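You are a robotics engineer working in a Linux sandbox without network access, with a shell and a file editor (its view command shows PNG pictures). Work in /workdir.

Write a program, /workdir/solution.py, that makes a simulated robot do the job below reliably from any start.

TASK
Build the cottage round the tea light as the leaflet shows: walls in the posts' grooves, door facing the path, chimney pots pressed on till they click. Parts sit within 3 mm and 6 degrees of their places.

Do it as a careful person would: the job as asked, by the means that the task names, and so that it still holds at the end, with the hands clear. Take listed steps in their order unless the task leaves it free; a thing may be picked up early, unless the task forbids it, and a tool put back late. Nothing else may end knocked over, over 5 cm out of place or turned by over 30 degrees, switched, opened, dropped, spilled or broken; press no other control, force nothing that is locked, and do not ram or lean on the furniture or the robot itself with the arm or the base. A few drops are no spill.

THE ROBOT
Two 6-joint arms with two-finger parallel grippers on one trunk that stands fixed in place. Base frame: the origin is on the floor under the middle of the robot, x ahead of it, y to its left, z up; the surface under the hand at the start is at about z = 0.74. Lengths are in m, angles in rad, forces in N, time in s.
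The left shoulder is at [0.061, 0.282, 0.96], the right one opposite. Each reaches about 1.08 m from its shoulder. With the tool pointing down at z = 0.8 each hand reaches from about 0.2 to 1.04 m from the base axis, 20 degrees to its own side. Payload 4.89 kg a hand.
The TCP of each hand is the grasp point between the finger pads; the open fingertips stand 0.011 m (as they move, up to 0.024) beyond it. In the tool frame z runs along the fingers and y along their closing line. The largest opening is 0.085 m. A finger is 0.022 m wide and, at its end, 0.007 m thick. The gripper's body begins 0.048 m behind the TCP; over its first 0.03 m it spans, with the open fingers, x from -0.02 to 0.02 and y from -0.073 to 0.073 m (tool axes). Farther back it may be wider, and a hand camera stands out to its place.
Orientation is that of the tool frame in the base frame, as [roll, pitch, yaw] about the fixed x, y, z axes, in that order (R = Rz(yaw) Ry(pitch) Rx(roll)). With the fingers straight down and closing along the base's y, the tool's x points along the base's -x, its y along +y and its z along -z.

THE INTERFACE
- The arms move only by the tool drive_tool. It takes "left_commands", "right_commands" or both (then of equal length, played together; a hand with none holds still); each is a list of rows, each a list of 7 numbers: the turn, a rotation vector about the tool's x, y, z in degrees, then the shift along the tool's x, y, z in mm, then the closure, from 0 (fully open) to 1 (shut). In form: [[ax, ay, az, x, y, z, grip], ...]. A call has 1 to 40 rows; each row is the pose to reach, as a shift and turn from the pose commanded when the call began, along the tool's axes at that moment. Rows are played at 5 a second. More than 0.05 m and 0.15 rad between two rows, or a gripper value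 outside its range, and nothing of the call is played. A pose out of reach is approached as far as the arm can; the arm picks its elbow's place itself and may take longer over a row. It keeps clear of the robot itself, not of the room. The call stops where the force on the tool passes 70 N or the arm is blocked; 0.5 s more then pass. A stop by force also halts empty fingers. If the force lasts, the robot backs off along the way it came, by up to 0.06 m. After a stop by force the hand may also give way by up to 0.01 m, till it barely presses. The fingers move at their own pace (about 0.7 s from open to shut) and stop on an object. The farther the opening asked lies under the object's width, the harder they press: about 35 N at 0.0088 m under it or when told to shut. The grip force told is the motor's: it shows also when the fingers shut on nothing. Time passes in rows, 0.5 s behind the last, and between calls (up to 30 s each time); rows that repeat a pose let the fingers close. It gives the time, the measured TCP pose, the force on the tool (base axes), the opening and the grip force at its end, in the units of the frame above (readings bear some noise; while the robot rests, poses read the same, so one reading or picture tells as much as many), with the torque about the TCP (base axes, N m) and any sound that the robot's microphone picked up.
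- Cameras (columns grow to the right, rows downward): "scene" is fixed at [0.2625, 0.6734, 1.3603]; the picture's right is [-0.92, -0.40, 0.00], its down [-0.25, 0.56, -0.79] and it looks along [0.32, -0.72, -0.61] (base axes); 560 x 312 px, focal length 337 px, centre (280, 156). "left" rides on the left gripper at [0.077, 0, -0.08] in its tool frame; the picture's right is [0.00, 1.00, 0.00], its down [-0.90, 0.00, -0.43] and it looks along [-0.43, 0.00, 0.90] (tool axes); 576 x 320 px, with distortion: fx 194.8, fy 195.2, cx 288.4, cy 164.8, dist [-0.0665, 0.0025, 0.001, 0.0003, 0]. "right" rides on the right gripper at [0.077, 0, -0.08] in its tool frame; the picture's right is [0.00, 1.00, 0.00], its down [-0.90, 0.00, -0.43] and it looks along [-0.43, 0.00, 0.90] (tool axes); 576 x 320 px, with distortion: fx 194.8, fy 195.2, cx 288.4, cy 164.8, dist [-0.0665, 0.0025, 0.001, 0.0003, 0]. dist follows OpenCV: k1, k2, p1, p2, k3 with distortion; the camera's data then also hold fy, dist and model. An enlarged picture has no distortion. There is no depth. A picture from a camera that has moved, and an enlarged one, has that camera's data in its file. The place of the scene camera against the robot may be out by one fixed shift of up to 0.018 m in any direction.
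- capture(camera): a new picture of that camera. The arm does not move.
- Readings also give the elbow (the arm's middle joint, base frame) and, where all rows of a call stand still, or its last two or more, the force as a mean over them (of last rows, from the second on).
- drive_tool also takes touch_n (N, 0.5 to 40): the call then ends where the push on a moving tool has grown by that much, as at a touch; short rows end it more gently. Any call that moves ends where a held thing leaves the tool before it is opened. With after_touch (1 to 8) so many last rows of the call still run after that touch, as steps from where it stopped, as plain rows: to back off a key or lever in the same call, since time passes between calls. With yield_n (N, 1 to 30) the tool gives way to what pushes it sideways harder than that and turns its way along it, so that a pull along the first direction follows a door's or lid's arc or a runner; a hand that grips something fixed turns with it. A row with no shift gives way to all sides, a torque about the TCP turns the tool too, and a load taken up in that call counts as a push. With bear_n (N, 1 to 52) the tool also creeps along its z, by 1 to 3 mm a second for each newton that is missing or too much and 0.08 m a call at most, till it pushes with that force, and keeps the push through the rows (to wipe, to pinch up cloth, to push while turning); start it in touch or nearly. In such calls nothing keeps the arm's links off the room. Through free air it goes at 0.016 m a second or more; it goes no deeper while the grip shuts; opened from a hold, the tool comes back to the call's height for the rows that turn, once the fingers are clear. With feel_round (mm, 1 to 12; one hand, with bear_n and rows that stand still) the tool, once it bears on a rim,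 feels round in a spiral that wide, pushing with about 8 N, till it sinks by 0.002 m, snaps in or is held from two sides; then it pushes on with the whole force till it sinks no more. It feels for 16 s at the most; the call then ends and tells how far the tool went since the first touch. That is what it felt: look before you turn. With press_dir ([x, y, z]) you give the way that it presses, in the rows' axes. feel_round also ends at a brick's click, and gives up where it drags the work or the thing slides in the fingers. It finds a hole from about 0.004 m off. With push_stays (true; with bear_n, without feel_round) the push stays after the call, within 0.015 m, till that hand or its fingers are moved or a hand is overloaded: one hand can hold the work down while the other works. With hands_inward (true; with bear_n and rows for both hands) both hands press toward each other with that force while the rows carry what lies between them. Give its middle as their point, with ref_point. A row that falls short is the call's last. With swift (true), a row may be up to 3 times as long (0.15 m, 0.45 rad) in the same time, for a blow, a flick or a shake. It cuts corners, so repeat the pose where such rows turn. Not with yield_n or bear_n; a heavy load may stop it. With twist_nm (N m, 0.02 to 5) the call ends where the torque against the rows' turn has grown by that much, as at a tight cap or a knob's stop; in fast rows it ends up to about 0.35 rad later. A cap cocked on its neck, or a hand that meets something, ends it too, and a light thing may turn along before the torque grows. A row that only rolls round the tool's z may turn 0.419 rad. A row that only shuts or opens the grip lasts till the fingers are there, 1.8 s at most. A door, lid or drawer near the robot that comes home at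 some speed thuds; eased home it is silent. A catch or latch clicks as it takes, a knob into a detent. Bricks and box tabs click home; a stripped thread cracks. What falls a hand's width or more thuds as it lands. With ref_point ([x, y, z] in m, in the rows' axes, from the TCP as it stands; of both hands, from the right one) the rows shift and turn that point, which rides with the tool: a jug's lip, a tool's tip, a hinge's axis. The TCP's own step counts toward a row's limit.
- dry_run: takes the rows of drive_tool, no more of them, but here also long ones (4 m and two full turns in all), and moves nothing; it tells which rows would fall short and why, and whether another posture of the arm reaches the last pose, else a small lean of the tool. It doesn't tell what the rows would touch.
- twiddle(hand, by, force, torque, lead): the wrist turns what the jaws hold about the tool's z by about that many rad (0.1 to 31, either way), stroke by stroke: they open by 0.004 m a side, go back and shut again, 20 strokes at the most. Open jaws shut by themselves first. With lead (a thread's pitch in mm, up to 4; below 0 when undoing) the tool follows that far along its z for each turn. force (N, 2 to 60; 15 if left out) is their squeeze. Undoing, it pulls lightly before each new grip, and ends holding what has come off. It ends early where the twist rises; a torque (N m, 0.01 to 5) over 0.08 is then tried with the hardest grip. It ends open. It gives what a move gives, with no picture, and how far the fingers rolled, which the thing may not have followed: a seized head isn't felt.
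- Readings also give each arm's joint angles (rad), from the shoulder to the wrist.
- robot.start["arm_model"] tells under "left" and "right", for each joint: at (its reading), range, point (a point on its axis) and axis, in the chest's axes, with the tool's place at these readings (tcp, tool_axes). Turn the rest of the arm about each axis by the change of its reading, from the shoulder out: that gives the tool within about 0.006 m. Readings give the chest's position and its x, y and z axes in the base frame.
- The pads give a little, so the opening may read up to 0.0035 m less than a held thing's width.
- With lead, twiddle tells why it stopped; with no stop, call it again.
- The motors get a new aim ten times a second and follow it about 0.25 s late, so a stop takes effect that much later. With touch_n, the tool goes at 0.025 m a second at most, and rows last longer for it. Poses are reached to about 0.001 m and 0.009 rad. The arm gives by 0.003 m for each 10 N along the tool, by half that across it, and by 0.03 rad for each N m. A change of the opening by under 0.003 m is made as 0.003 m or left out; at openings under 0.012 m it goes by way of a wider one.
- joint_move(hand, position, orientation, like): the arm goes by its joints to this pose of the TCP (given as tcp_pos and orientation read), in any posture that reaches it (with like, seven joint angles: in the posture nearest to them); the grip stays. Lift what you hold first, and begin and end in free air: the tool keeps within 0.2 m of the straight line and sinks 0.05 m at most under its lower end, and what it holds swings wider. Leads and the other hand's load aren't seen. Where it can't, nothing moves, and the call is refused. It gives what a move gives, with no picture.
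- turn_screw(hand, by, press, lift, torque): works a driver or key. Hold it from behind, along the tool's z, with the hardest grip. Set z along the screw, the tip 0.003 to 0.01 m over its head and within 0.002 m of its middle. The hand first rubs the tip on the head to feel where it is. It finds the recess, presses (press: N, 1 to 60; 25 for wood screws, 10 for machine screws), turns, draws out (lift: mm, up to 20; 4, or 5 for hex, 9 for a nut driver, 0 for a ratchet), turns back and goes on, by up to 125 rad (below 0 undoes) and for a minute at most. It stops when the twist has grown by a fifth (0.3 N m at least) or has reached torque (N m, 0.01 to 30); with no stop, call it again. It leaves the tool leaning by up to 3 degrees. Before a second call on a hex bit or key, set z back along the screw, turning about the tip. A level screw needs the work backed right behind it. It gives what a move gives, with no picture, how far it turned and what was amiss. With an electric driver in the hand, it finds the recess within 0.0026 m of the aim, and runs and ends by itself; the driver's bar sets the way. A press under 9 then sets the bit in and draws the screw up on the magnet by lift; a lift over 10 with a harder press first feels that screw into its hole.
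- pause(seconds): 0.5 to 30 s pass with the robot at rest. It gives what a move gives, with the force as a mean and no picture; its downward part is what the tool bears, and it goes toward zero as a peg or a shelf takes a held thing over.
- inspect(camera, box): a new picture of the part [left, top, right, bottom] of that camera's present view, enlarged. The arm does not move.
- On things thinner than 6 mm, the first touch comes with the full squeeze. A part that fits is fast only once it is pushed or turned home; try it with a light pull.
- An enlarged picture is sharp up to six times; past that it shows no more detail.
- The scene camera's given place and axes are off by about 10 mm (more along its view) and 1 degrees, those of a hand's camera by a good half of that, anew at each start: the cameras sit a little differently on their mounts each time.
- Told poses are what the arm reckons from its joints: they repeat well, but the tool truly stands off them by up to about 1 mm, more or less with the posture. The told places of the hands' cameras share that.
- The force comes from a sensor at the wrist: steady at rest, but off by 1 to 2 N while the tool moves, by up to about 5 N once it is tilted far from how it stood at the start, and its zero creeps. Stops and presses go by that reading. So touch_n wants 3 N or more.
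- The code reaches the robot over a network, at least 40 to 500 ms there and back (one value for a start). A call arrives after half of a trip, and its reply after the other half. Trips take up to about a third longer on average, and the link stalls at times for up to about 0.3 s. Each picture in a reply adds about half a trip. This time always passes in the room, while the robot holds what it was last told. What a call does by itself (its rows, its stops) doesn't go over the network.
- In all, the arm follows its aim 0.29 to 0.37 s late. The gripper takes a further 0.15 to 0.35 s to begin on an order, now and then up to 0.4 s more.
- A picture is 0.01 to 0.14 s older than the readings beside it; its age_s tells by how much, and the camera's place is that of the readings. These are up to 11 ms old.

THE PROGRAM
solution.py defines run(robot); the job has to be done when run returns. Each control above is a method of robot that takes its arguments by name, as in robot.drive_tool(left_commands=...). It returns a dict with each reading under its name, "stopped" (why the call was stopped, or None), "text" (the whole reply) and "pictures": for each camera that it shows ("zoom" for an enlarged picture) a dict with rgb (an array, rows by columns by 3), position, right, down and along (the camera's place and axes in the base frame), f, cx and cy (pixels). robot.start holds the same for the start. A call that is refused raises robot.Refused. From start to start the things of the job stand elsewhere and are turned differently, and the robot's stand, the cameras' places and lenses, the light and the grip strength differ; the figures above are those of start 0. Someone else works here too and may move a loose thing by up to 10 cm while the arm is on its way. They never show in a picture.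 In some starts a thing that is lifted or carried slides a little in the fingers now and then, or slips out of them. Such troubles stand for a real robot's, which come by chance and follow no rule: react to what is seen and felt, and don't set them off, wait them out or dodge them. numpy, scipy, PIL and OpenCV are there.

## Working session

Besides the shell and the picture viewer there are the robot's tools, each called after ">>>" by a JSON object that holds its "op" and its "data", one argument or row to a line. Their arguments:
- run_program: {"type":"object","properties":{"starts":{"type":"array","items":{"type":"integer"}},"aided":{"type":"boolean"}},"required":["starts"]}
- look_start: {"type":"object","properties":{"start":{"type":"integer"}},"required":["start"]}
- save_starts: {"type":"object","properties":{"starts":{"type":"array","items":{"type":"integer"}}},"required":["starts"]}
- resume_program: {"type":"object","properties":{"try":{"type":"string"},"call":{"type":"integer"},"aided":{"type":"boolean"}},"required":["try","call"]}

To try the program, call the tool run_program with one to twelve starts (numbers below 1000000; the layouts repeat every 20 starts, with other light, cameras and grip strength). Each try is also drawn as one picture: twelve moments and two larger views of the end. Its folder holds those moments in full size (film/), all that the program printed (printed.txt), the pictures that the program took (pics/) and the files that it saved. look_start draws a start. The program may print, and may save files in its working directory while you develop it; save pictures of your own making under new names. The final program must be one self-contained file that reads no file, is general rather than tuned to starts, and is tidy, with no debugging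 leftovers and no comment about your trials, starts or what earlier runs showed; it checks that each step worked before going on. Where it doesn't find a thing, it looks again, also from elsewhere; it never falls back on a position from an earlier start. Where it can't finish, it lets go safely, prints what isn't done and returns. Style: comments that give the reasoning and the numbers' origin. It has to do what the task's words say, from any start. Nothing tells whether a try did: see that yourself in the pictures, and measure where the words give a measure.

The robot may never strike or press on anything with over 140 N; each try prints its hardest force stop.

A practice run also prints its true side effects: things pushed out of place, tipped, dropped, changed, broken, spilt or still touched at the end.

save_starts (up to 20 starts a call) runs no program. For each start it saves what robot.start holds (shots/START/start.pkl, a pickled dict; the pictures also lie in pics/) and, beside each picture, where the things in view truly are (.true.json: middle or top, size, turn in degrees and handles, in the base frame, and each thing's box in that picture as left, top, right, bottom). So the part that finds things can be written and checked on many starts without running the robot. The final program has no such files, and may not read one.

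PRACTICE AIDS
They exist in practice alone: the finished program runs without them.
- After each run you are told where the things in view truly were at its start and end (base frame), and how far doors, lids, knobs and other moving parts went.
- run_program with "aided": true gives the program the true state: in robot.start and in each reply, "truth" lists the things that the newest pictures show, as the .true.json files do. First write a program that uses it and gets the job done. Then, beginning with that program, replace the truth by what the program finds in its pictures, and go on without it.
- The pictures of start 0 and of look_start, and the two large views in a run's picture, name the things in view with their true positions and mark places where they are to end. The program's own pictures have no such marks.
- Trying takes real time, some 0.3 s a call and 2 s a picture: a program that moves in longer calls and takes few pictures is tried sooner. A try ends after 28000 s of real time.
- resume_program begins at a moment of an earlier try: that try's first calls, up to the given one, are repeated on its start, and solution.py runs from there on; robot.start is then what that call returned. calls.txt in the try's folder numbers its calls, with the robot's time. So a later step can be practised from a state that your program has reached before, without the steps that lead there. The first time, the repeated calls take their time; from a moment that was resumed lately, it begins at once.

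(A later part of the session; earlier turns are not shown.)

```bash
cd /workdir && cat src/a_geometry.py src/b_kit.py
```

```text
import copy
import functools
import heapq
import itertools

import cv2
import numpy as np
from scipy import ndimage
from scipy.optimize import least_squares
from scipy.sparse.csgraph import dijkstra
from scipy.spatial import ConvexHull
from scipy.spatial.transform import Rotation

MM = 0.001
UP = np.array([0.0, 0.0, 1.0])
HERE = np.eye(4)  # the pose of what is fixed in the work frame


class Trouble(Exception):
    """A step did not work out; the text says what was seen or felt."""


class Gone(Trouble):
    """A part is not where it was thought to be."""


class Stuck(Exception):
    """Trying again has not helped; the job can't go on."""


# ---------------------------------------------------------------- poses (4 x 4 matrices, metres)

def pose(rot=np.eye(3), at=(0, 0, 0)):
    t = np.eye(4)
    t[:3, :3], t[:3, 3] = rot, at
    return t


def shift(x=0.0, y=0.0, z=0.0):
    return pose(at=(x, y, z))


def rot_of(vector):
    return cv2.Rodrigues(np.array(vector, float))[0]


def vector_of(rot):
    return Rotation.from_matrix(rot[:3, :3]).as_rotvec()


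def turn(axis, degrees):
    return pose(rot_of(np.eye(3)["xyz".index(axis)] * np.radians(degrees)))


def inverse(t):
    return pose(t[:3, :3].T, -t[:3, :3].T @ t[:3, 3])


def carry(t, points):
    return np.asarray(points) @ t[:3, :3].T + t[:3, 3]


def nudged(t, x, pivot):
    """t shifted by x[:3] and turned by the rotation vector x[3:] about the point pivot."""
    rot = rot_of(x[3:6])
    return pose(rot, pivot + x[:3] - rot @ pivot) @ t


def unit(v):
    return v / np.maximum(np.linalg.norm(v, axis=-1, keepdims=True), 1e-12)


def angle_between(a, b):
    return np.degrees(np.arccos(np.clip(unit(a) @ unit(b), -1, 1)))


def rot_onto(a, b):
    """The shortest rotation that takes direction a to direction b."""
    axis = np.cross(a, b)
    if np.linalg.norm(axis) < 1e-9:
        axis = np.cross(a, [0.6, 0.8, 0.0])
    return rot_of(unit(axis) * np.radians(angle_between(a, b)))


def heading(t):
    return np.degrees(np.arctan2(t[1, 0], t[0, 0]))


def wrapped(degrees):
    return (degrees + 180.0) % 360.0 - 180.0


# ---------------------------------------------------------------- shapes

class Solid:
    """A convex body, as corners, bounding planes and the directions of its edges."""

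    def __init__(self, corners_mm):
        self.corners = np.array(corners_mm, float) * MM
        hull = ConvexHull(self.corners)
        planes = np.unique(hull.equations.round(7), axis=0)
        self.normals, self.offsets = planes[:, :3], planes[:, 3]
        creases = np.cross(hull.equations[:, None, :3], hull.equations[hull.neighbors, :3])
        creases = unit(creases[np.linalg.norm(creases, axis=2) > 1e-3])
        self.edges = np.unique((creases * np.sign(creases @ [3.1, 1.7, 1])[:, None]).round(3), axis=0)
        self.middle = (self.corners.min(0) + self.corners.max(0)) / 2
        self.radius = np.linalg.norm(self.corners - self.middle, axis=1).max()

    def distance(self, points):
        """Distance to the farthest plane: never more than the true one, negative inside."""
        return (points @ self.normals.T + self.offsets).max(1)

    def gap(self, other, t, enough):
        """The widest slab that fits between this body and the other one, which stands at t."""
        corners, rot = carry(t, other.corners), t[:3, :3]
        found = ((corners @ self.normals.T).min(0) + self.offsets).max()
        if found < enough:
            crossed = np.cross(self.edges[:, None], other.edges @ rot.T).reshape(-1, 3)
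            axes = np.vstack([other.normals @ rot.T, unit(crossed[crossed.any(1)])])
            mine, theirs = self.corners @ axes.T, corners @ axes.T
            found = max(found, (mine.min(0) - theirs.max(0)).max(), (theirs.min(0) - mine.max(0)).max())
        return found

    def hides(self, points, eye, margin):
        """Which sight lines from eye to the points pass through the body, grown by margin."""
        start = self.normals @ eye + self.offsets - margin
        slope = (points - eye) @ self.normals.T
        slope[np.abs(slope) < 1e-12] = 1e-12
        cut = -start / slope
        enter = np.where(slope < 0, cut, 0.0).max(1)
        leave = np.where(slope > 0, cut, 1.0).min(1)
        return np.maximum(enter, 0.0) < np.minimum(leave, 1.0)


def box(xs, ys, zs):
    return Solid(list(itertools.product(xs, ys, zs)))


def drum(*profile, at=(0, 0)):
    """A convex turned body from (radius, height) pairs in mm."""
    a = np.arange(20) * np.pi / 10
    return Solid([(at[0] + r * c, at[1] + r * s, z)
                  for r, z in profile for c, s in zip(np.cos(a), np.sin(a))])


def loop(outline, z):
    """The edges of a level polygon."""
    return [((*a, z), (*b, z)) for a, b in zip(outline, outline[1:] + outline[:1])]


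def oblong(half_x, half_y, x=0.0, y=0.0):
    return [(x + i * half_x, y + j * half_y) for i, j in ((-1, -1), (1, -1), (1, 1), (-1, 1))]


def prism(outline, low, high):
    return loop(outline, low) + loop(outline, high) + [((*p, low), (*p, high)) for p in outline]


class Shape:
    """A rigid thing: convex solids for collisions and hiding, and the edges that a camera sees.

    Edges are straight lines, circles (x, y, radius, z) and the outlines of cone pieces
    (x, y, radius, z, radius, z), all in mm in the thing's own frame.
    """

    def __init__(self, solids, lines=(), circles=(), cones=()):
        self.solids = solids
        self.lines = np.array(lines, float).reshape(-1, 2, 3) * MM
        self.circles = np.array(circles, float).reshape(-1, 4) * MM
        self.cones = np.array(cones, float).reshape(-1, 6) * MM
        self.corners = np.vstack([s.corners for s in solids])
        self.middle = (self.corners.min(0) + self.corners.max(0)) / 2
        self.radius = np.linalg.norm(self.corners - self.middle, axis=1).max()
        self.middles = np.array([s.middle for s in solids])
        self.radii = np.array([s.radius for s in solids])

    def clearance(self, t, things, enough):
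        """The least gap, up to enough, between this shape at t and the (shape, pose) things."""
        for other, at in things:
            here = inverse(at) @ t
            if np.linalg.norm(carry(here, self.middle) - other.middle) > self.radius + other.radius + enough:
                continue
            middles = carry(here, self.middles)
            for solid in other.solids:
                for i in np.flatnonzero(solid.distance(middles) - self.radii < enough):
                    enough = min(enough, solid.gap(self.solids[i], here, enough))
        return enough

    def hides(self, points, eye, margin):
        hidden = np.zeros(len(points), bool)
        rays = unit(points - eye)
        for solid in self.solids:
            near = np.linalg.norm(np.cross(rays, solid.middle - eye), axis=1) < solid.radius + margin
            if near.any():
                hidden[near] |= solid.hides(points[near], eye, margin)
        return hidden

    def edge_points(self, eye, spacing):
        """Points along the edges that show from eye, and the edges' directions there."""
        lines = list(self.lines)
        for x, y, r0, z0, r1, z1 in self.cones:
            # The outline runs where the cone's normal is square to the sight line.
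            reach = np.hypot(eye[0] - x, eye[1] - y)
            cosine = (r0 + (r1 - r0) * (eye[2] - z0) / (z1 - z0)) / max(reach, 1e-9)
            for side in (-1, 1) if abs(cosine) < 1 else ():
                a = np.arctan2(eye[1] - y, eye[0] - x) + side * np.arccos(cosine)
                lines.append(np.array([(x + r * np.cos(a), y + r * np.sin(a), z)
                                       for r, z in ((r0, z0), (r1, z1))]))
        points, along = [], []
        for a, b in lines:
            n = max(1, round(np.linalg.norm(b - a) / spacing))
            points.append(a + np.outer((np.arange(n) + 0.5) / n, b - a))
            along.append(np.tile(unit(b - a), (n, 1)))
        for x, y, r, z in self.circles:
            a = np.linspace(0, 2 * np.pi, max(8, round(2 * np.pi * r / spacing)), endpoint=False)
            points.append(np.c_[x + r * np.cos(a), y + r * np.sin(a), np.full(len(a), z)])
            along.append(np.c_[-np.sin(a), np.cos(a), np.zeros(len(a))])
        points, along = np.vstack(points), np.vstack(along)
        shown = ~self.hides(points, eye, -0.12 * MM)
        return points[shown], along[shown]


def turned(profile, circles=()):
    """A turned part from its outline, (radius, height) pairs from the foot up."""
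    pieces = [(a, b) for a, b in zip(profile, profile[1:]) if b[1] > a[1]]
    return Shape([drum(a, b) for a, b in pieces],
                 circles=[(0, 0, r, z) for r, z in circles],
                 cones=[(0, 0, *a, *b) for a, b in pieces])


# ---------------------------------------------------------------- the kit and the hand
# All sizes are in mm and were measured on the parts with the hand cameras. Every part has its
# origin in the middle of the face that it rests on in the cottage, with z up.

# The base: origin in the middle of its top, the path runs out towards -x.
BASE_HIGH = 15
BOARD_HIGH = 11
HOUSE_X = 26
SOCKETS = [(HOUSE_X + 38 * i, 46 * j) for i in (1, -1) for j in (1, -1)]
TREE_SOCKET = (-68, -46)
# The sockets' dark mouths lie 1.2 mm down, under a chamfer.
BASE = Shape([box((-91.7, 91.7), (-71.7, 71.7), (-BASE_HIGH, -1.5))],
             lines=loop(oblong(91.7, 71.7), 0) + loop(oblong(4.35, 4.35, *TREE_SOCKET), -1.2)
             + [e for x, y in SOCKETS for e in loop(oblong(5.25, 5.25, x, y), -1.2)])

# A post has grooves in its +x and +y faces and a square peg under its shoulder.
GROOVE = 2.65
POST_HIGH = 75
POST_OUTLINE = [(-9, -9), (9, -9), (9, -GROOVE), (4, -GROOVE), (4, GROOVE), (9, GROOVE), (9, 9),
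                (GROOVE, 9), (GROOVE, 4), (-GROOVE, 4), (-GROOVE, 9), (-9, 9)]
POST = Shape([box(xs, ys, (0, POST_HIGH)) for xs, ys in
              (((-9, 4), (-9, 4)), ((-9, 9), (-9, -GROOVE)), ((-9, -GROOVE), (-9, 9)),
               ((GROOVE, 9), (GROOVE, 9)))] + [box((-5, 5), (-5, 5), (-11, 0))],
             lines=prism(POST_OUTLINE, 0, POST_HIGH) + prism(oblong(5, 5), -9, 0))

WALL_HIGH = 74


def wall_shape(half, panel=None):
    """A wall runs along its x. panel is the (half width, foot, top) of its door or window."""
    lines = prism(oblong(half, 2), 0, WALL_HIGH)
    if panel:
        x, low, high = panel
        corners = [(-x, low), (-x, high), (x, high), (x, low)]
        sides = list(zip(corners, corners[1:] + corners[:1]))[:4 if low else 3]
        lines += [((a[0], y, a[1]), (b[0], y, b[1])) for a, b in sides for y in (-2, 2)]
    return Shape([box((-half, half), (-2, 2), (0, WALL_HIGH))], lines=lines)


PLAIN, WINDOW, DOOR = wall_shape(41), wall_shape(33, (14, 18.5, 55.5)), wall_shape(41, (13, 0, 46.4))

# The roof: ridge along x. Its frame hangs 5 mm down round the posts; origin on the ceiling.
RIDGE_FOOT, RIDGE_TOP = 42.8, 57
STUD_X = 44
ROOF = Shape([box((-53.5, 53.5), (-62, 62), (-5, 5)),
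              Solid([(x, s * y, z) for x in (-55.5, 55.5) for s in (-1, 1)
                     for y, z in ((64.5, 4.5), (63.5, 3), (7, RIDGE_FOOT))]),
              box((-56.5, 56.5), (-6.9, 6.9), (RIDGE_FOOT - 1, RIDGE_TOP))]
             + [drum((2.8, RIDGE_TOP), (2.8, 64.5), (1.3, 68), at=(x, 0)) for x in (-STUD_X, STUD_X)],
             lines=prism(oblong(56.5, 6.9), RIDGE_FOOT, RIDGE_TOP) + loop(oblong(53.5, 62), -5)
             + [((x, s * 6.9, RIDGE_FOOT), (x, s * 61, 6.8)) for x in (-55.5, 55.5) for s in (-1, 1)],
             circles=[(x, 0, 2.8, RIDGE_TOP) for x in (-STUD_X, STUD_X)],
             cones=[(x, 0, 2.8, RIDGE_TOP, 2.8, 64.5) for x in (-STUD_X, STUD_X)])

POT_HIGH = 21.7
POT = turned([(8.8, 0), (8.5, 18), (9.15, 18), (9.15, POT_HIGH)],
             circles=[(8.8, 0), (3.2, 0), (9.15, 18), (9.15, POT_HIGH), (5.9, POT_HIGH)])
LIGHT = turned([(18.3, 0), (18.4, 18), (2.5, 18), (4.9, 25), (2.9, 31), (0.7, 36.3)],
               circles=[(18.3, 0), (18.4, 18)])
TREE = turned([(4, -10), (4, 0), (7.5, 0), (7.5, 8), (14, 8), (14, 20), (10, 30), (11.5, 30),
               (6, 44), (7.7, 44), (0.7, 60)], circles=[(7.5, 0), (14, 8)])


# The board holds the base, a rack of posts, slots for the walls and an empty stand. The leaflet
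# leans behind it and is loose, so nothing may brush it.
BOARD_Z, TABLE_Z = -BASE_HIGH, -BASE_HIGH - BOARD_HIGH
RACK = [(x, -140, -3) for x in (-90, -32, 26, 84)]
SLOTS = [(x, 158, BOARD_Z) for x in (-110, -35, 45, 110)]
TABLE = Shape([box((-900, 900), (-1200, 1200), (-200, TABLE_Z)),
               box((-155, 155), (-380, 380), (-200, BOARD_Z))])
BOARD = Shape([box((-153, 153), (-378, 378), (BOARD_Z - 1, BOARD_Z))])
PATH = Shape([Solid([(x, y + side, z) for x, y in ((-92, 16), (-8, -3)) for side in (-16, 16) for z in (-1, 0)])])
PLATE = Shape([box((-91.7, 91.7), (-71.7, 71.7), (BOARD_Z, 0))])
HOLDERS = Shape([drum((23, 0), (23, 6), at=(HOUSE_X, 0)),
                 box((-105, 99), (-154, -126), (BOARD_Z, -3)),
                 box((20, 40), (-335, -315), (BOARD_Z, -3))]
                + [box((i * 68, i * 99), (j * 48, j * 79), (BOARD_Z, -3))
                   for i in (-1, 1) for j in (-1, 1)]
                + [box((x - 8, x + 8), (y - 47, y + 47), (BOARD_Z, -3)) for x, y, _ in SLOTS])
LEAFLET = Shape([Solid([(x, y, z) for y in (-210, 210)
                        for x, z in ((160, TABLE_Z), (345, 240), (350, 240), (350, TABLE_Z))])])
# Past the board's ends lie other people's things: tall ones at the back, low ones at the front.
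NEIGHBOURS = Shape([box((20, 400), (-1200, -452), (TABLE_Z, 95)),
                    box((150, 400), (-1200, -500), (TABLE_Z, 250)),
                    box((-170, 20), (-1200, -505), (TABLE_Z, -10)),
                    box((-140, 80), (425, 700), (TABLE_Z, 20)),
                    box((80, 400), (400, 700), (TABLE_Z, 50))])


def finger_tip(gap):
    """How far the fingertips stand beyond the TCP: they swing on links 57 mm long."""
    return np.sqrt(0.057 ** 2 - (gap / 2 - 0.006) ** 2) - 0.0327


def lowest_point(t, gap):
    """The lowest point of the pads with the tool at t, taken midway between the two."""
    outline = hand_shape(gap).solids[1].corners * (1, 0, 1)
    points = carry(t, outline)
    return points[points[:, 2] < points[:, 2].min() + 0.01 * MM].mean(0)


def hand_shape(gap, in_view=False):
    """The hand in the tool frame with the fingers so far apart; or just what its camera sees."""
    return _hand_shape(round(gap / MM) / 2, in_view)


@functools.cache
def _hand_shape(half, in_view):
    tip = finger_tip(2 * half * MM) / MM
    solids = [box((-21, 21), (-41, 41), (-100, -46))]
    for s in (-1, 1):
        pad = [(x * w, s * y, z) for x in (-1, 1) for y in (half, half + 7)
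               for w, z in ((6.5, tip), (9.8, tip - 1.5), (11, tip - 5), (11, tip - 38))]
        links = [(x, s * y, z) for x in (-19, 19) for y, z in
                 ((half + 2, tip - 42), (half + 14, tip - 37), (half + 34, tip - 44),
                  (half + 37, tip - 54), (61 + half / 4, -60 - half / 2), (64 + half / 4, -95), (10, -95))]
        back = box((-8, 8), (s * (half + 7), s * (half + 14)), (tip - 42, tip - 6))
        solids += [Solid(pad), Solid(links), back]
    if not in_view:
        camera = [(x, y, z) for y in (-22, 22) for x, z in
                  ((62, -91), (82, -80), (98, -112), (80, -121), (38, -130), (38, -118))]
        solids += [drum((39, -240), (39, -94)), box((-58, -28), (-19, 19), (-129, -80)),
                   Solid(camera)]
    return Shape(solids)
```

```bash
cd /workdir && cat src/c_vision.py
```

```text
# ---------------------------------------------------------------- pictures

def camera_pose(picture):
    axes = np.c_[picture["right"], picture["down"], picture["along"]]
    return pose(Rotation.from_matrix(axes).as_matrix(), picture["position"])


class View:
    """An undistorted picture of a hand camera, with what stood in front of the camera."""

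    def __init__(self, picture, arm, gap, rival=()):
        self.rgb = picture["rgb"].astype(np.float32)
        self.smooth = cv2.GaussianBlur(self.rgb, (0, 0), 0.7)
        self.size = np.array(self.rgb.shape[1::-1])
        self.f = picture["f"]
        self.centre = np.array([picture["cx"], picture["cy"]]) - 0.5  # as array indices
        self.arm, self.gap, self.rival = arm, gap, list(rival)
        self.reckoned = camera_pose(picture) @ inverse(arm.told_mount)
        self.mend = np.eye(4)  # see anchor()

    @property
    def tool(self):
        return self.mend @ self.arm.frame @ self.reckoned

    @property
    def camera(self):
        return self.tool @ self.arm.mount

    def colour(self):
        """Hue (0 red, 90 yellow, 135 green) and strength, which is 0 on the board, lit or not."""
        r, g, b = np.moveaxis(np.log((self.smooth + 3) / self.arm.grey), 2, 0)
        return np.degrees(np.arctan2(g - b, r - g)), np.hypot(r - g, g - b)

    def scale(self, point):
        """Pixels per metre at that point."""
        return self.f / max(carry(inverse(self.camera), point)[2], 0.02)

    def pixels(self, in_camera):
        return self.centre + self.f * in_camera[..., :2] / np.maximum(in_camera[..., 2:], 1e-3)

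    def project(self, points):
        return self.pixels(carry(inverse(self.camera), points))

    def ray(self, pixel):
        return unit(self.camera[:3, :3] @ np.r_[(np.asarray(pixel) - self.centre) / self.f, 1.0])

    def at_height(self, pixel, z):
        eye, ray = self.camera[:3, 3], self.ray(pixel)
        return eye + ray * (z - eye[2]) / min(ray[2], -0.05)

    def inside(self, pixels, border=0):
        return ((pixels >= border) & (pixels <= self.size - 1 - border)).all(-1)

    def sample(self, image, pixels):
        grid = pixels.astype(np.float32)
        return cv2.remap(image, grid[..., 0], grid[..., 1], cv2.INTER_LINEAR,
                         borderMode=cv2.BORDER_REPLICATE)

    def outline(self, things, margin=0.0):
        """The pixels that the (shape, pose) things cover, each grown by margin."""
        mask = np.zeros(self.rgb.shape[:2], np.uint8)
        for shape, t in things:
            seen = inverse(self.camera) @ t
            for solid in shape.solids:
                corners = carry(seen, solid.corners + margin * np.sign(solid.corners - solid.middle))
                if corners[:, 2].max() > 10 * MM:
                    corners[:, 2] = np.maximum(corners[:, 2], 10 * MM)
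                    hull = cv2.convexHull(np.round(self.pixels(corners) * 4).astype(np.int32))
                    cv2.fillConvexPoly(mask, hull, 1, shift=2)
        return mask.astype(bool)

    def blockers(self):
        """The camera's own fingers and the other hand, as (shape, pose)."""
        return [(hand_shape(self.gap, True), self.tool)] + self.rival

    def hands(self):
        return self.outline(self.blockers(), 1 * MM)


# ---------------------------------------------------------------- fitting a shape to edges

STEP = 0.5  # px between samples across an edge
FAINT = 0.02  # relative change of colour per px that counts as half an edge; grain gives less


class Edges:
    """What one picture shows across each of a shape's edges, for one assumed pose."""

    def __init__(self, view, shape, seen, others, reach):
        eye = inverse(seen)[:3, 3]
        self.scale = view.f / np.linalg.norm(eye - shape.middle)  # px per m
        points, along = shape.edge_points(eye, max(5 / self.scale, shape.radius / 30))
        in_camera = carry(seen, points)
        pixels = view.pixels(in_camera)
        tangents = view.pixels(carry(seen, points + along * 0.1 * MM)) - pixels
        # An edge seen end-on has no direction in the picture.
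        keep = view.inside(pixels, 3) & (np.linalg.norm(tangents, axis=1) > 0.02 * MM * self.scale)
        camera = view.camera
        for other, t in view.blockers() + list(others):
            local = inverse(t) @ camera
            if keep.any():
                keep[keep] = ~other.hides(carry(local, in_camera[keep]), local[:3, 3], 0.3 * MM)
        self.view, self.points, self.pixels = view, points[keep], pixels[keep]
        tangents = unit(tangents[keep])
        self.normals = tangents[:, ::-1] * (-1, 1)
        half = int(np.clip(reach * self.scale, 3, 60) / STEP)
        self.offsets = np.arange(-half, half + 1) * STEP
        self.slope = self.strength = np.zeros((0, len(self.offsets)))
        if keep.any():
            across = np.arange(-half - 1, half + 2) * STEP
            grid = self.pixels[:, None] + across[:, None] * self.normals[:, None]
            colours = sum(view.sample(view.smooth, grid + k * tangents[:, None])
                          for k in (-2, -1, 0, 1, 2)) / 5
            self.slope = np.linalg.norm(colours[:, 2:] - colours[:, :-2], axis=2) / (2 * STEP)
            contrast = self.slope / (np.linalg.norm(colours[:, 1:-1], axis=2) + 40)
            self.strength = contrast ** 2 / (contrast ** 2 + FAINT ** 2)

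    def moved(self, seen):
        """How far the edges move across themselves (px) when the shape is seen so."""
        return ((self.view.pixels(carry(seen, self.points)) - self.pixels) * self.normals).sum(1)

    def peaks(self):
        """Strength at the sharpest point of each picture edge (else 0), and its exact offset."""
        g = np.pad(self.slope, ((0, 0), (1, 1)), constant_values=np.inf)
        left, mid, right = g[:, :-2], g[:, 1:-1], g[:, 2:]
        # Sharpening rings an edge with weaker ones up to 3 px away.
        top = (mid >= left) & (mid > right) & (mid > 0.5 * ndimage.maximum_filter1d(mid, 13, axis=1))
        with np.errstate(all="ignore"):
            fine = np.where(top, 0.5 * (left - right) / (left - 2 * mid + right), 0.0)
        return np.where(top, self.strength, 0.0), self.offsets + STEP * fine


class Fit:
    """Result of fit(): the parameters, their standard errors, and the share of edge found."""

    def __init__(self, x, error, support, count):
        self.x, self.error, self.support, self.count = x, error, support, count


def fit(sights, spread, search=True, start=None):
    """Finds the parameters x, about 0 within spread, that lay shapes' edges on the pictures'.

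    A sight is (view, shape, seen, others): seen(x) is the shape's pose in that camera's frame,
    others are (shape, pose) that may hide it. Parameters with spread 0 stay as they are.
    """
    spread = np.asarray(spread, float)
    free = np.flatnonzero(spread)
    x = np.zeros(len(spread)) if start is None else np.array(start, float)
    rng = np.random.default_rng(0)
    result = Fit(x, spread, 0.0, 0)

    def linearise(width):
        rows = []
        for view, shape, seen, others in sights:
            here = seen(x)
            steps = [seen(x + 0.01 * spread * np.eye(len(x))[i]) for i in free]
            travel = np.sqrt(sum(((carry(s, shape.corners[::3]) - carry(here, shape.corners[::3]))
                                  ** 2).sum(1).max() for s in steps)) * 100
            edges = Edges(view, shape, here, others, width * travel)
            if len(edges.points):
                rows.append((edges, np.stack([edges.moved(s) for s in steps], 1) * 100))
        return rows

    # First a wide random search, narrowed round by round, so that no near edge misleads the fit.
    for width in (1.0, 0.35) if search else ():
        rows = linearise(2 * width)
        if not rows:
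            return result
        best, cloud = np.zeros((1, len(free))), np.eye(len(free)) * width
        for blur in (0.2, 0.1, 0.05, 0.03):
            tries = np.vstack([best, best[rng.integers(len(best), size=1200)]
                               + rng.normal(size=(1200, len(free))) @ cloud])
            score = -0.004 * ((tries + x[free] / spread[free]) ** 2).sum(1)
            total = sum(len(edges.points) for edges, _ in rows)
            for edges, jacobian in rows:
                soft = max(1.0, blur * width * np.median(np.linalg.norm(jacobian, axis=1))) / STEP
                strength = edges.peaks()[0]
                field = np.zeros_like(strength)
                for k in range(-int(2.5 * soft), int(2.5 * soft) + 1):
                    field = np.maximum(field, ndimage.shift(strength, (0, k), order=0)
                                       * np.exp(-0.5 * (k / soft) ** 2))
                at = np.rint(tries @ jacobian.T / STEP).astype(int) + field.shape[1] // 2
                at = np.clip(at, 0, field.shape[1] - 1)
                score += field[np.arange(len(field)), at].sum(1) / total
            best = tries[np.argsort(-score)[:25]]
            cloud = np.linalg.cholesky(0.25 * np.cov(best.T).reshape(len(free), -1)
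                                       + (0.5 * blur * width) ** 2 * np.eye(len(free))).T
        x[free] += best[0] * spread[free]

    # Then least squares on the nearest edges, with the odd ones weighted down.
    for gate in (2.5, 1.5, 1.0):
        rows = linearise(0.0)
        if not rows:
            return result
        peaks = [edges.peaks() for edges, _ in rows]
        jacobian = np.vstack([j for _, j in rows])
        step = np.zeros(len(free))
        for _ in range(6):
            miss, weight = [], []
            for (edges, j), (strength, offset) in zip(rows, peaks):
                off = offset - (j @ step)[:, None]
                liking = strength * np.exp(-0.5 * (off / gate) ** 2)
                pick = np.arange(len(off)), liking.argmax(1)
                miss.append(off[pick])
                weight.append(liking[pick])
            miss, weight = np.concatenate(miss), np.concatenate(weight)
            # Neighbouring points err alike, so a point counts as if good to 1 px only.
            normal = jacobian.T @ (jacobian * weight[:, None]) + np.eye(len(free))
            step += np.linalg.solve(normal, jacobian.T @ (weight * miss) - step - x[free] / spread[free])
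        x[free] += step * spread[free]
        error = np.zeros(len(x))
        error[free] = np.sqrt(np.diag(np.linalg.inv(normal))) * spread[free]
        result = Fit(x, error, weight.mean(), len(weight))
    return result


def fit_pose(views, shape, guess, spread, others=(), axes=None, give=0.0):
    """Refines a pose; spread is 3 shifts (mm) and 3 turns (degrees).

    The shifts run along the frame axes and the turns go about it; left out, that is the shape's
    own frame moved to its middle. give (mm) is how far each later view may be off the first.
    """
    axes = guess @ pose(at=shape.middle) if axes is None else axes
    local = inverse(axes) @ guess

    def placed(x):
        return axes @ pose(rot_of(x[3:6]), x[:3]) @ local

    def seen(back, i, x):
        return back @ shift(*x[3 + 3 * i:6 + 3 * i] * (i > 0)) @ placed(x)

    sights = [(view, shape, functools.partial(seen, inverse(view.camera), i), others)
              for i, view in enumerate(views)]
    result = fit(sights, np.r_[np.array(spread[:3]) * MM, np.radians(spread[3:]),
                               [give * MM] * (3 * len(views) - 3)])
    result.pose = placed(result.x)
    return result


def anchor(view, landmarks, others):
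    """Shifts a view so that the (shape, pose) landmarks show where they are known to be.

    An arm errs by a millimetre or so. What is then measured in this view is right against the
    landmarks all the same. Returns the share of their edges that was found.
    """
    back = inverse(view.camera)
    sights = [(view, shape, lambda x, t=t: back @ shift(*-x) @ t,
               [other for other in others if other[1] is not t]) for shape, t in landmarks]
    result = fit(sights, [1.2 * MM] * 3)
    if result.support > 0.4:
        view.mend = shift(*result.x) @ view.mend
    return result.support


# ---------------------------------------------------------------- the base, and the camera's mount

def blobs(mask, least):
    """The connected patches of a mask with at least so many pixels, largest first."""
    count, labels, stats, _ = cv2.connectedComponentsWithStats(mask.astype(np.uint8))
    order = sorted(range(1, count), key=lambda i: -stats[i, cv2.CC_STAT_AREA])
    return [labels == i for i in order if stats[i, cv2.CC_STAT_AREA] >= least]


def centroid(mask):
    return np.argwhere(mask).mean(0)[::-1]


def lawns(view):
    """Green patches with their holes filled. Warm light leaves no other thing's green over red."""
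    r, g, b = np.moveaxis(view.smooth, 2, 0)
    green = ndimage.binary_opening((g > r * 1.02) & (g > b * 1.2) & (g > 25), iterations=1)
    return [ndimage.binary_fill_holes(m) for m in blobs(green, 300)]


def spot_base(view, table_z):
    """The base's rough pose from one picture, or None: a green oblong of its size with a path."""
    z = table_z + (BOARD_HIGH + BASE_HIGH) * MM
    for lawn in lawns(view):
        rim = max(cv2.findContours(lawn.astype(np.uint8), cv2.RETR_EXTERNAL, cv2.CHAIN_APPROX_NONE)[0],
                  key=len)[:, 0]
        ground = np.array([view.at_height(p, z)[:2] for p in rim], np.float32)
        middle, sides, angle = cv2.minAreaRect(ground / np.float32(MM))
        if abs(max(sides) - 187) > 22 or abs(min(sides) - 147) > 20:
            continue
        whole = cv2.fillConvexPoly(np.zeros(lawn.shape, np.uint8), cv2.convexHull(rim), 1)
        blue = view.smooth[..., 2]
        stones = ndimage.binary_erosion(whole, iterations=2) & (blue > 1.7 * np.median(blue[lawn]))
        if stones.sum() < 0.01 * lawn.sum():
            continue
        t = shift(*np.array(middle) * MM, z) @ turn("z", angle + 90 * (sides[1] > sides[0]))
        path = carry(inverse(t), view.at_height(centroid(stones), z))
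        return t if path[0] < 0 else t @ turn("z", 180)
    return None


def calibrate(views):
    """Finds how the camera truly sits on the hand, and sets the arm's work frame on the base.

    The views show the base from differently turned and tilted hands. Only the true mount makes
    them all agree. The sockets' dark spots give the first answer and all edges the final one.
    """
    arm, origin = views[0].arm, np.zeros(3)
    sockets = np.array([(x, y, -1.2) for x, y in SOCKETS + [TREE_SOCKET]]) * MM
    pairs = []
    for view in views:
        seen = np.zeros(view.rgb.shape[:2], bool)
        for lawn in lawns(view)[:1]:
            green = view.smooth[..., 1]
            seen = ndimage.binary_erosion(lawn, iterations=3) & (green < 0.68 * np.median(green[lawn]))
        for spot in blobs(seen & ~view.hands(), 15):
            miss = np.linalg.norm(sockets - view.at_height(centroid(spot), 0.0), axis=1)
            if miss.min() < 25 * MM:
                pairs.append((view, sockets[miss.argmin()], centroid(spot)))
    if len(pairs) < 3 * len(views):
        raise Trouble("too few of the base's sockets show")

    def mount(x):
        return arm.told_mount @ nudged(np.eye(4), x[:6], origin)

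    def base(x):
        return nudged(np.eye(4), np.r_[x[6:9], 0, 0, x[9]], origin)

    def seen(view, x):
        return inverse(view.tool @ mount(x)) @ base(x)

    # The mount is said to be off by some 6 mm and 0.6 degrees.
    spread = np.array([0.008] * 3 + [0.012] * 3 + [0.02, 0.02, 0.02, 0.1])
    rough = least_squares(
        lambda x: np.concatenate([v.pixels(carry(seen(v, x), p)) - q for v, p, q in pairs] + [x / spread]),
        np.zeros(10), loss="soft_l1", x_scale=spread)
    result = fit([(v, BASE, functools.partial(seen, v), []) for v in views], spread,
                 search=False, start=rough.x)
    if result.support < 0.6:
        raise Trouble("the pictures of the base do not agree")
    arm.mount, arm.frame = mount(result.x), inverse(base(result.x)) @ arm.frame

    # The board round the base is a neutral grey, which gives this camera's colour cast.
    round_base = np.array([(x, y, -BASE_HIGH) for x in range(-145, 146, 5) for y in range(-120, 121, 5)
                           if abs(x) > 110 or abs(y) > 90]) * MM
    greys = []
    for view in views:
        pixels = view.project(round_base)
        greys.append(view.sample(view.smooth, pixels[view.inside(pixels)][None])[0] + 1)
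    greys = np.vstack(greys)
    arm.grey = np.median(greys / greys[:, 1:2], axis=0)
```

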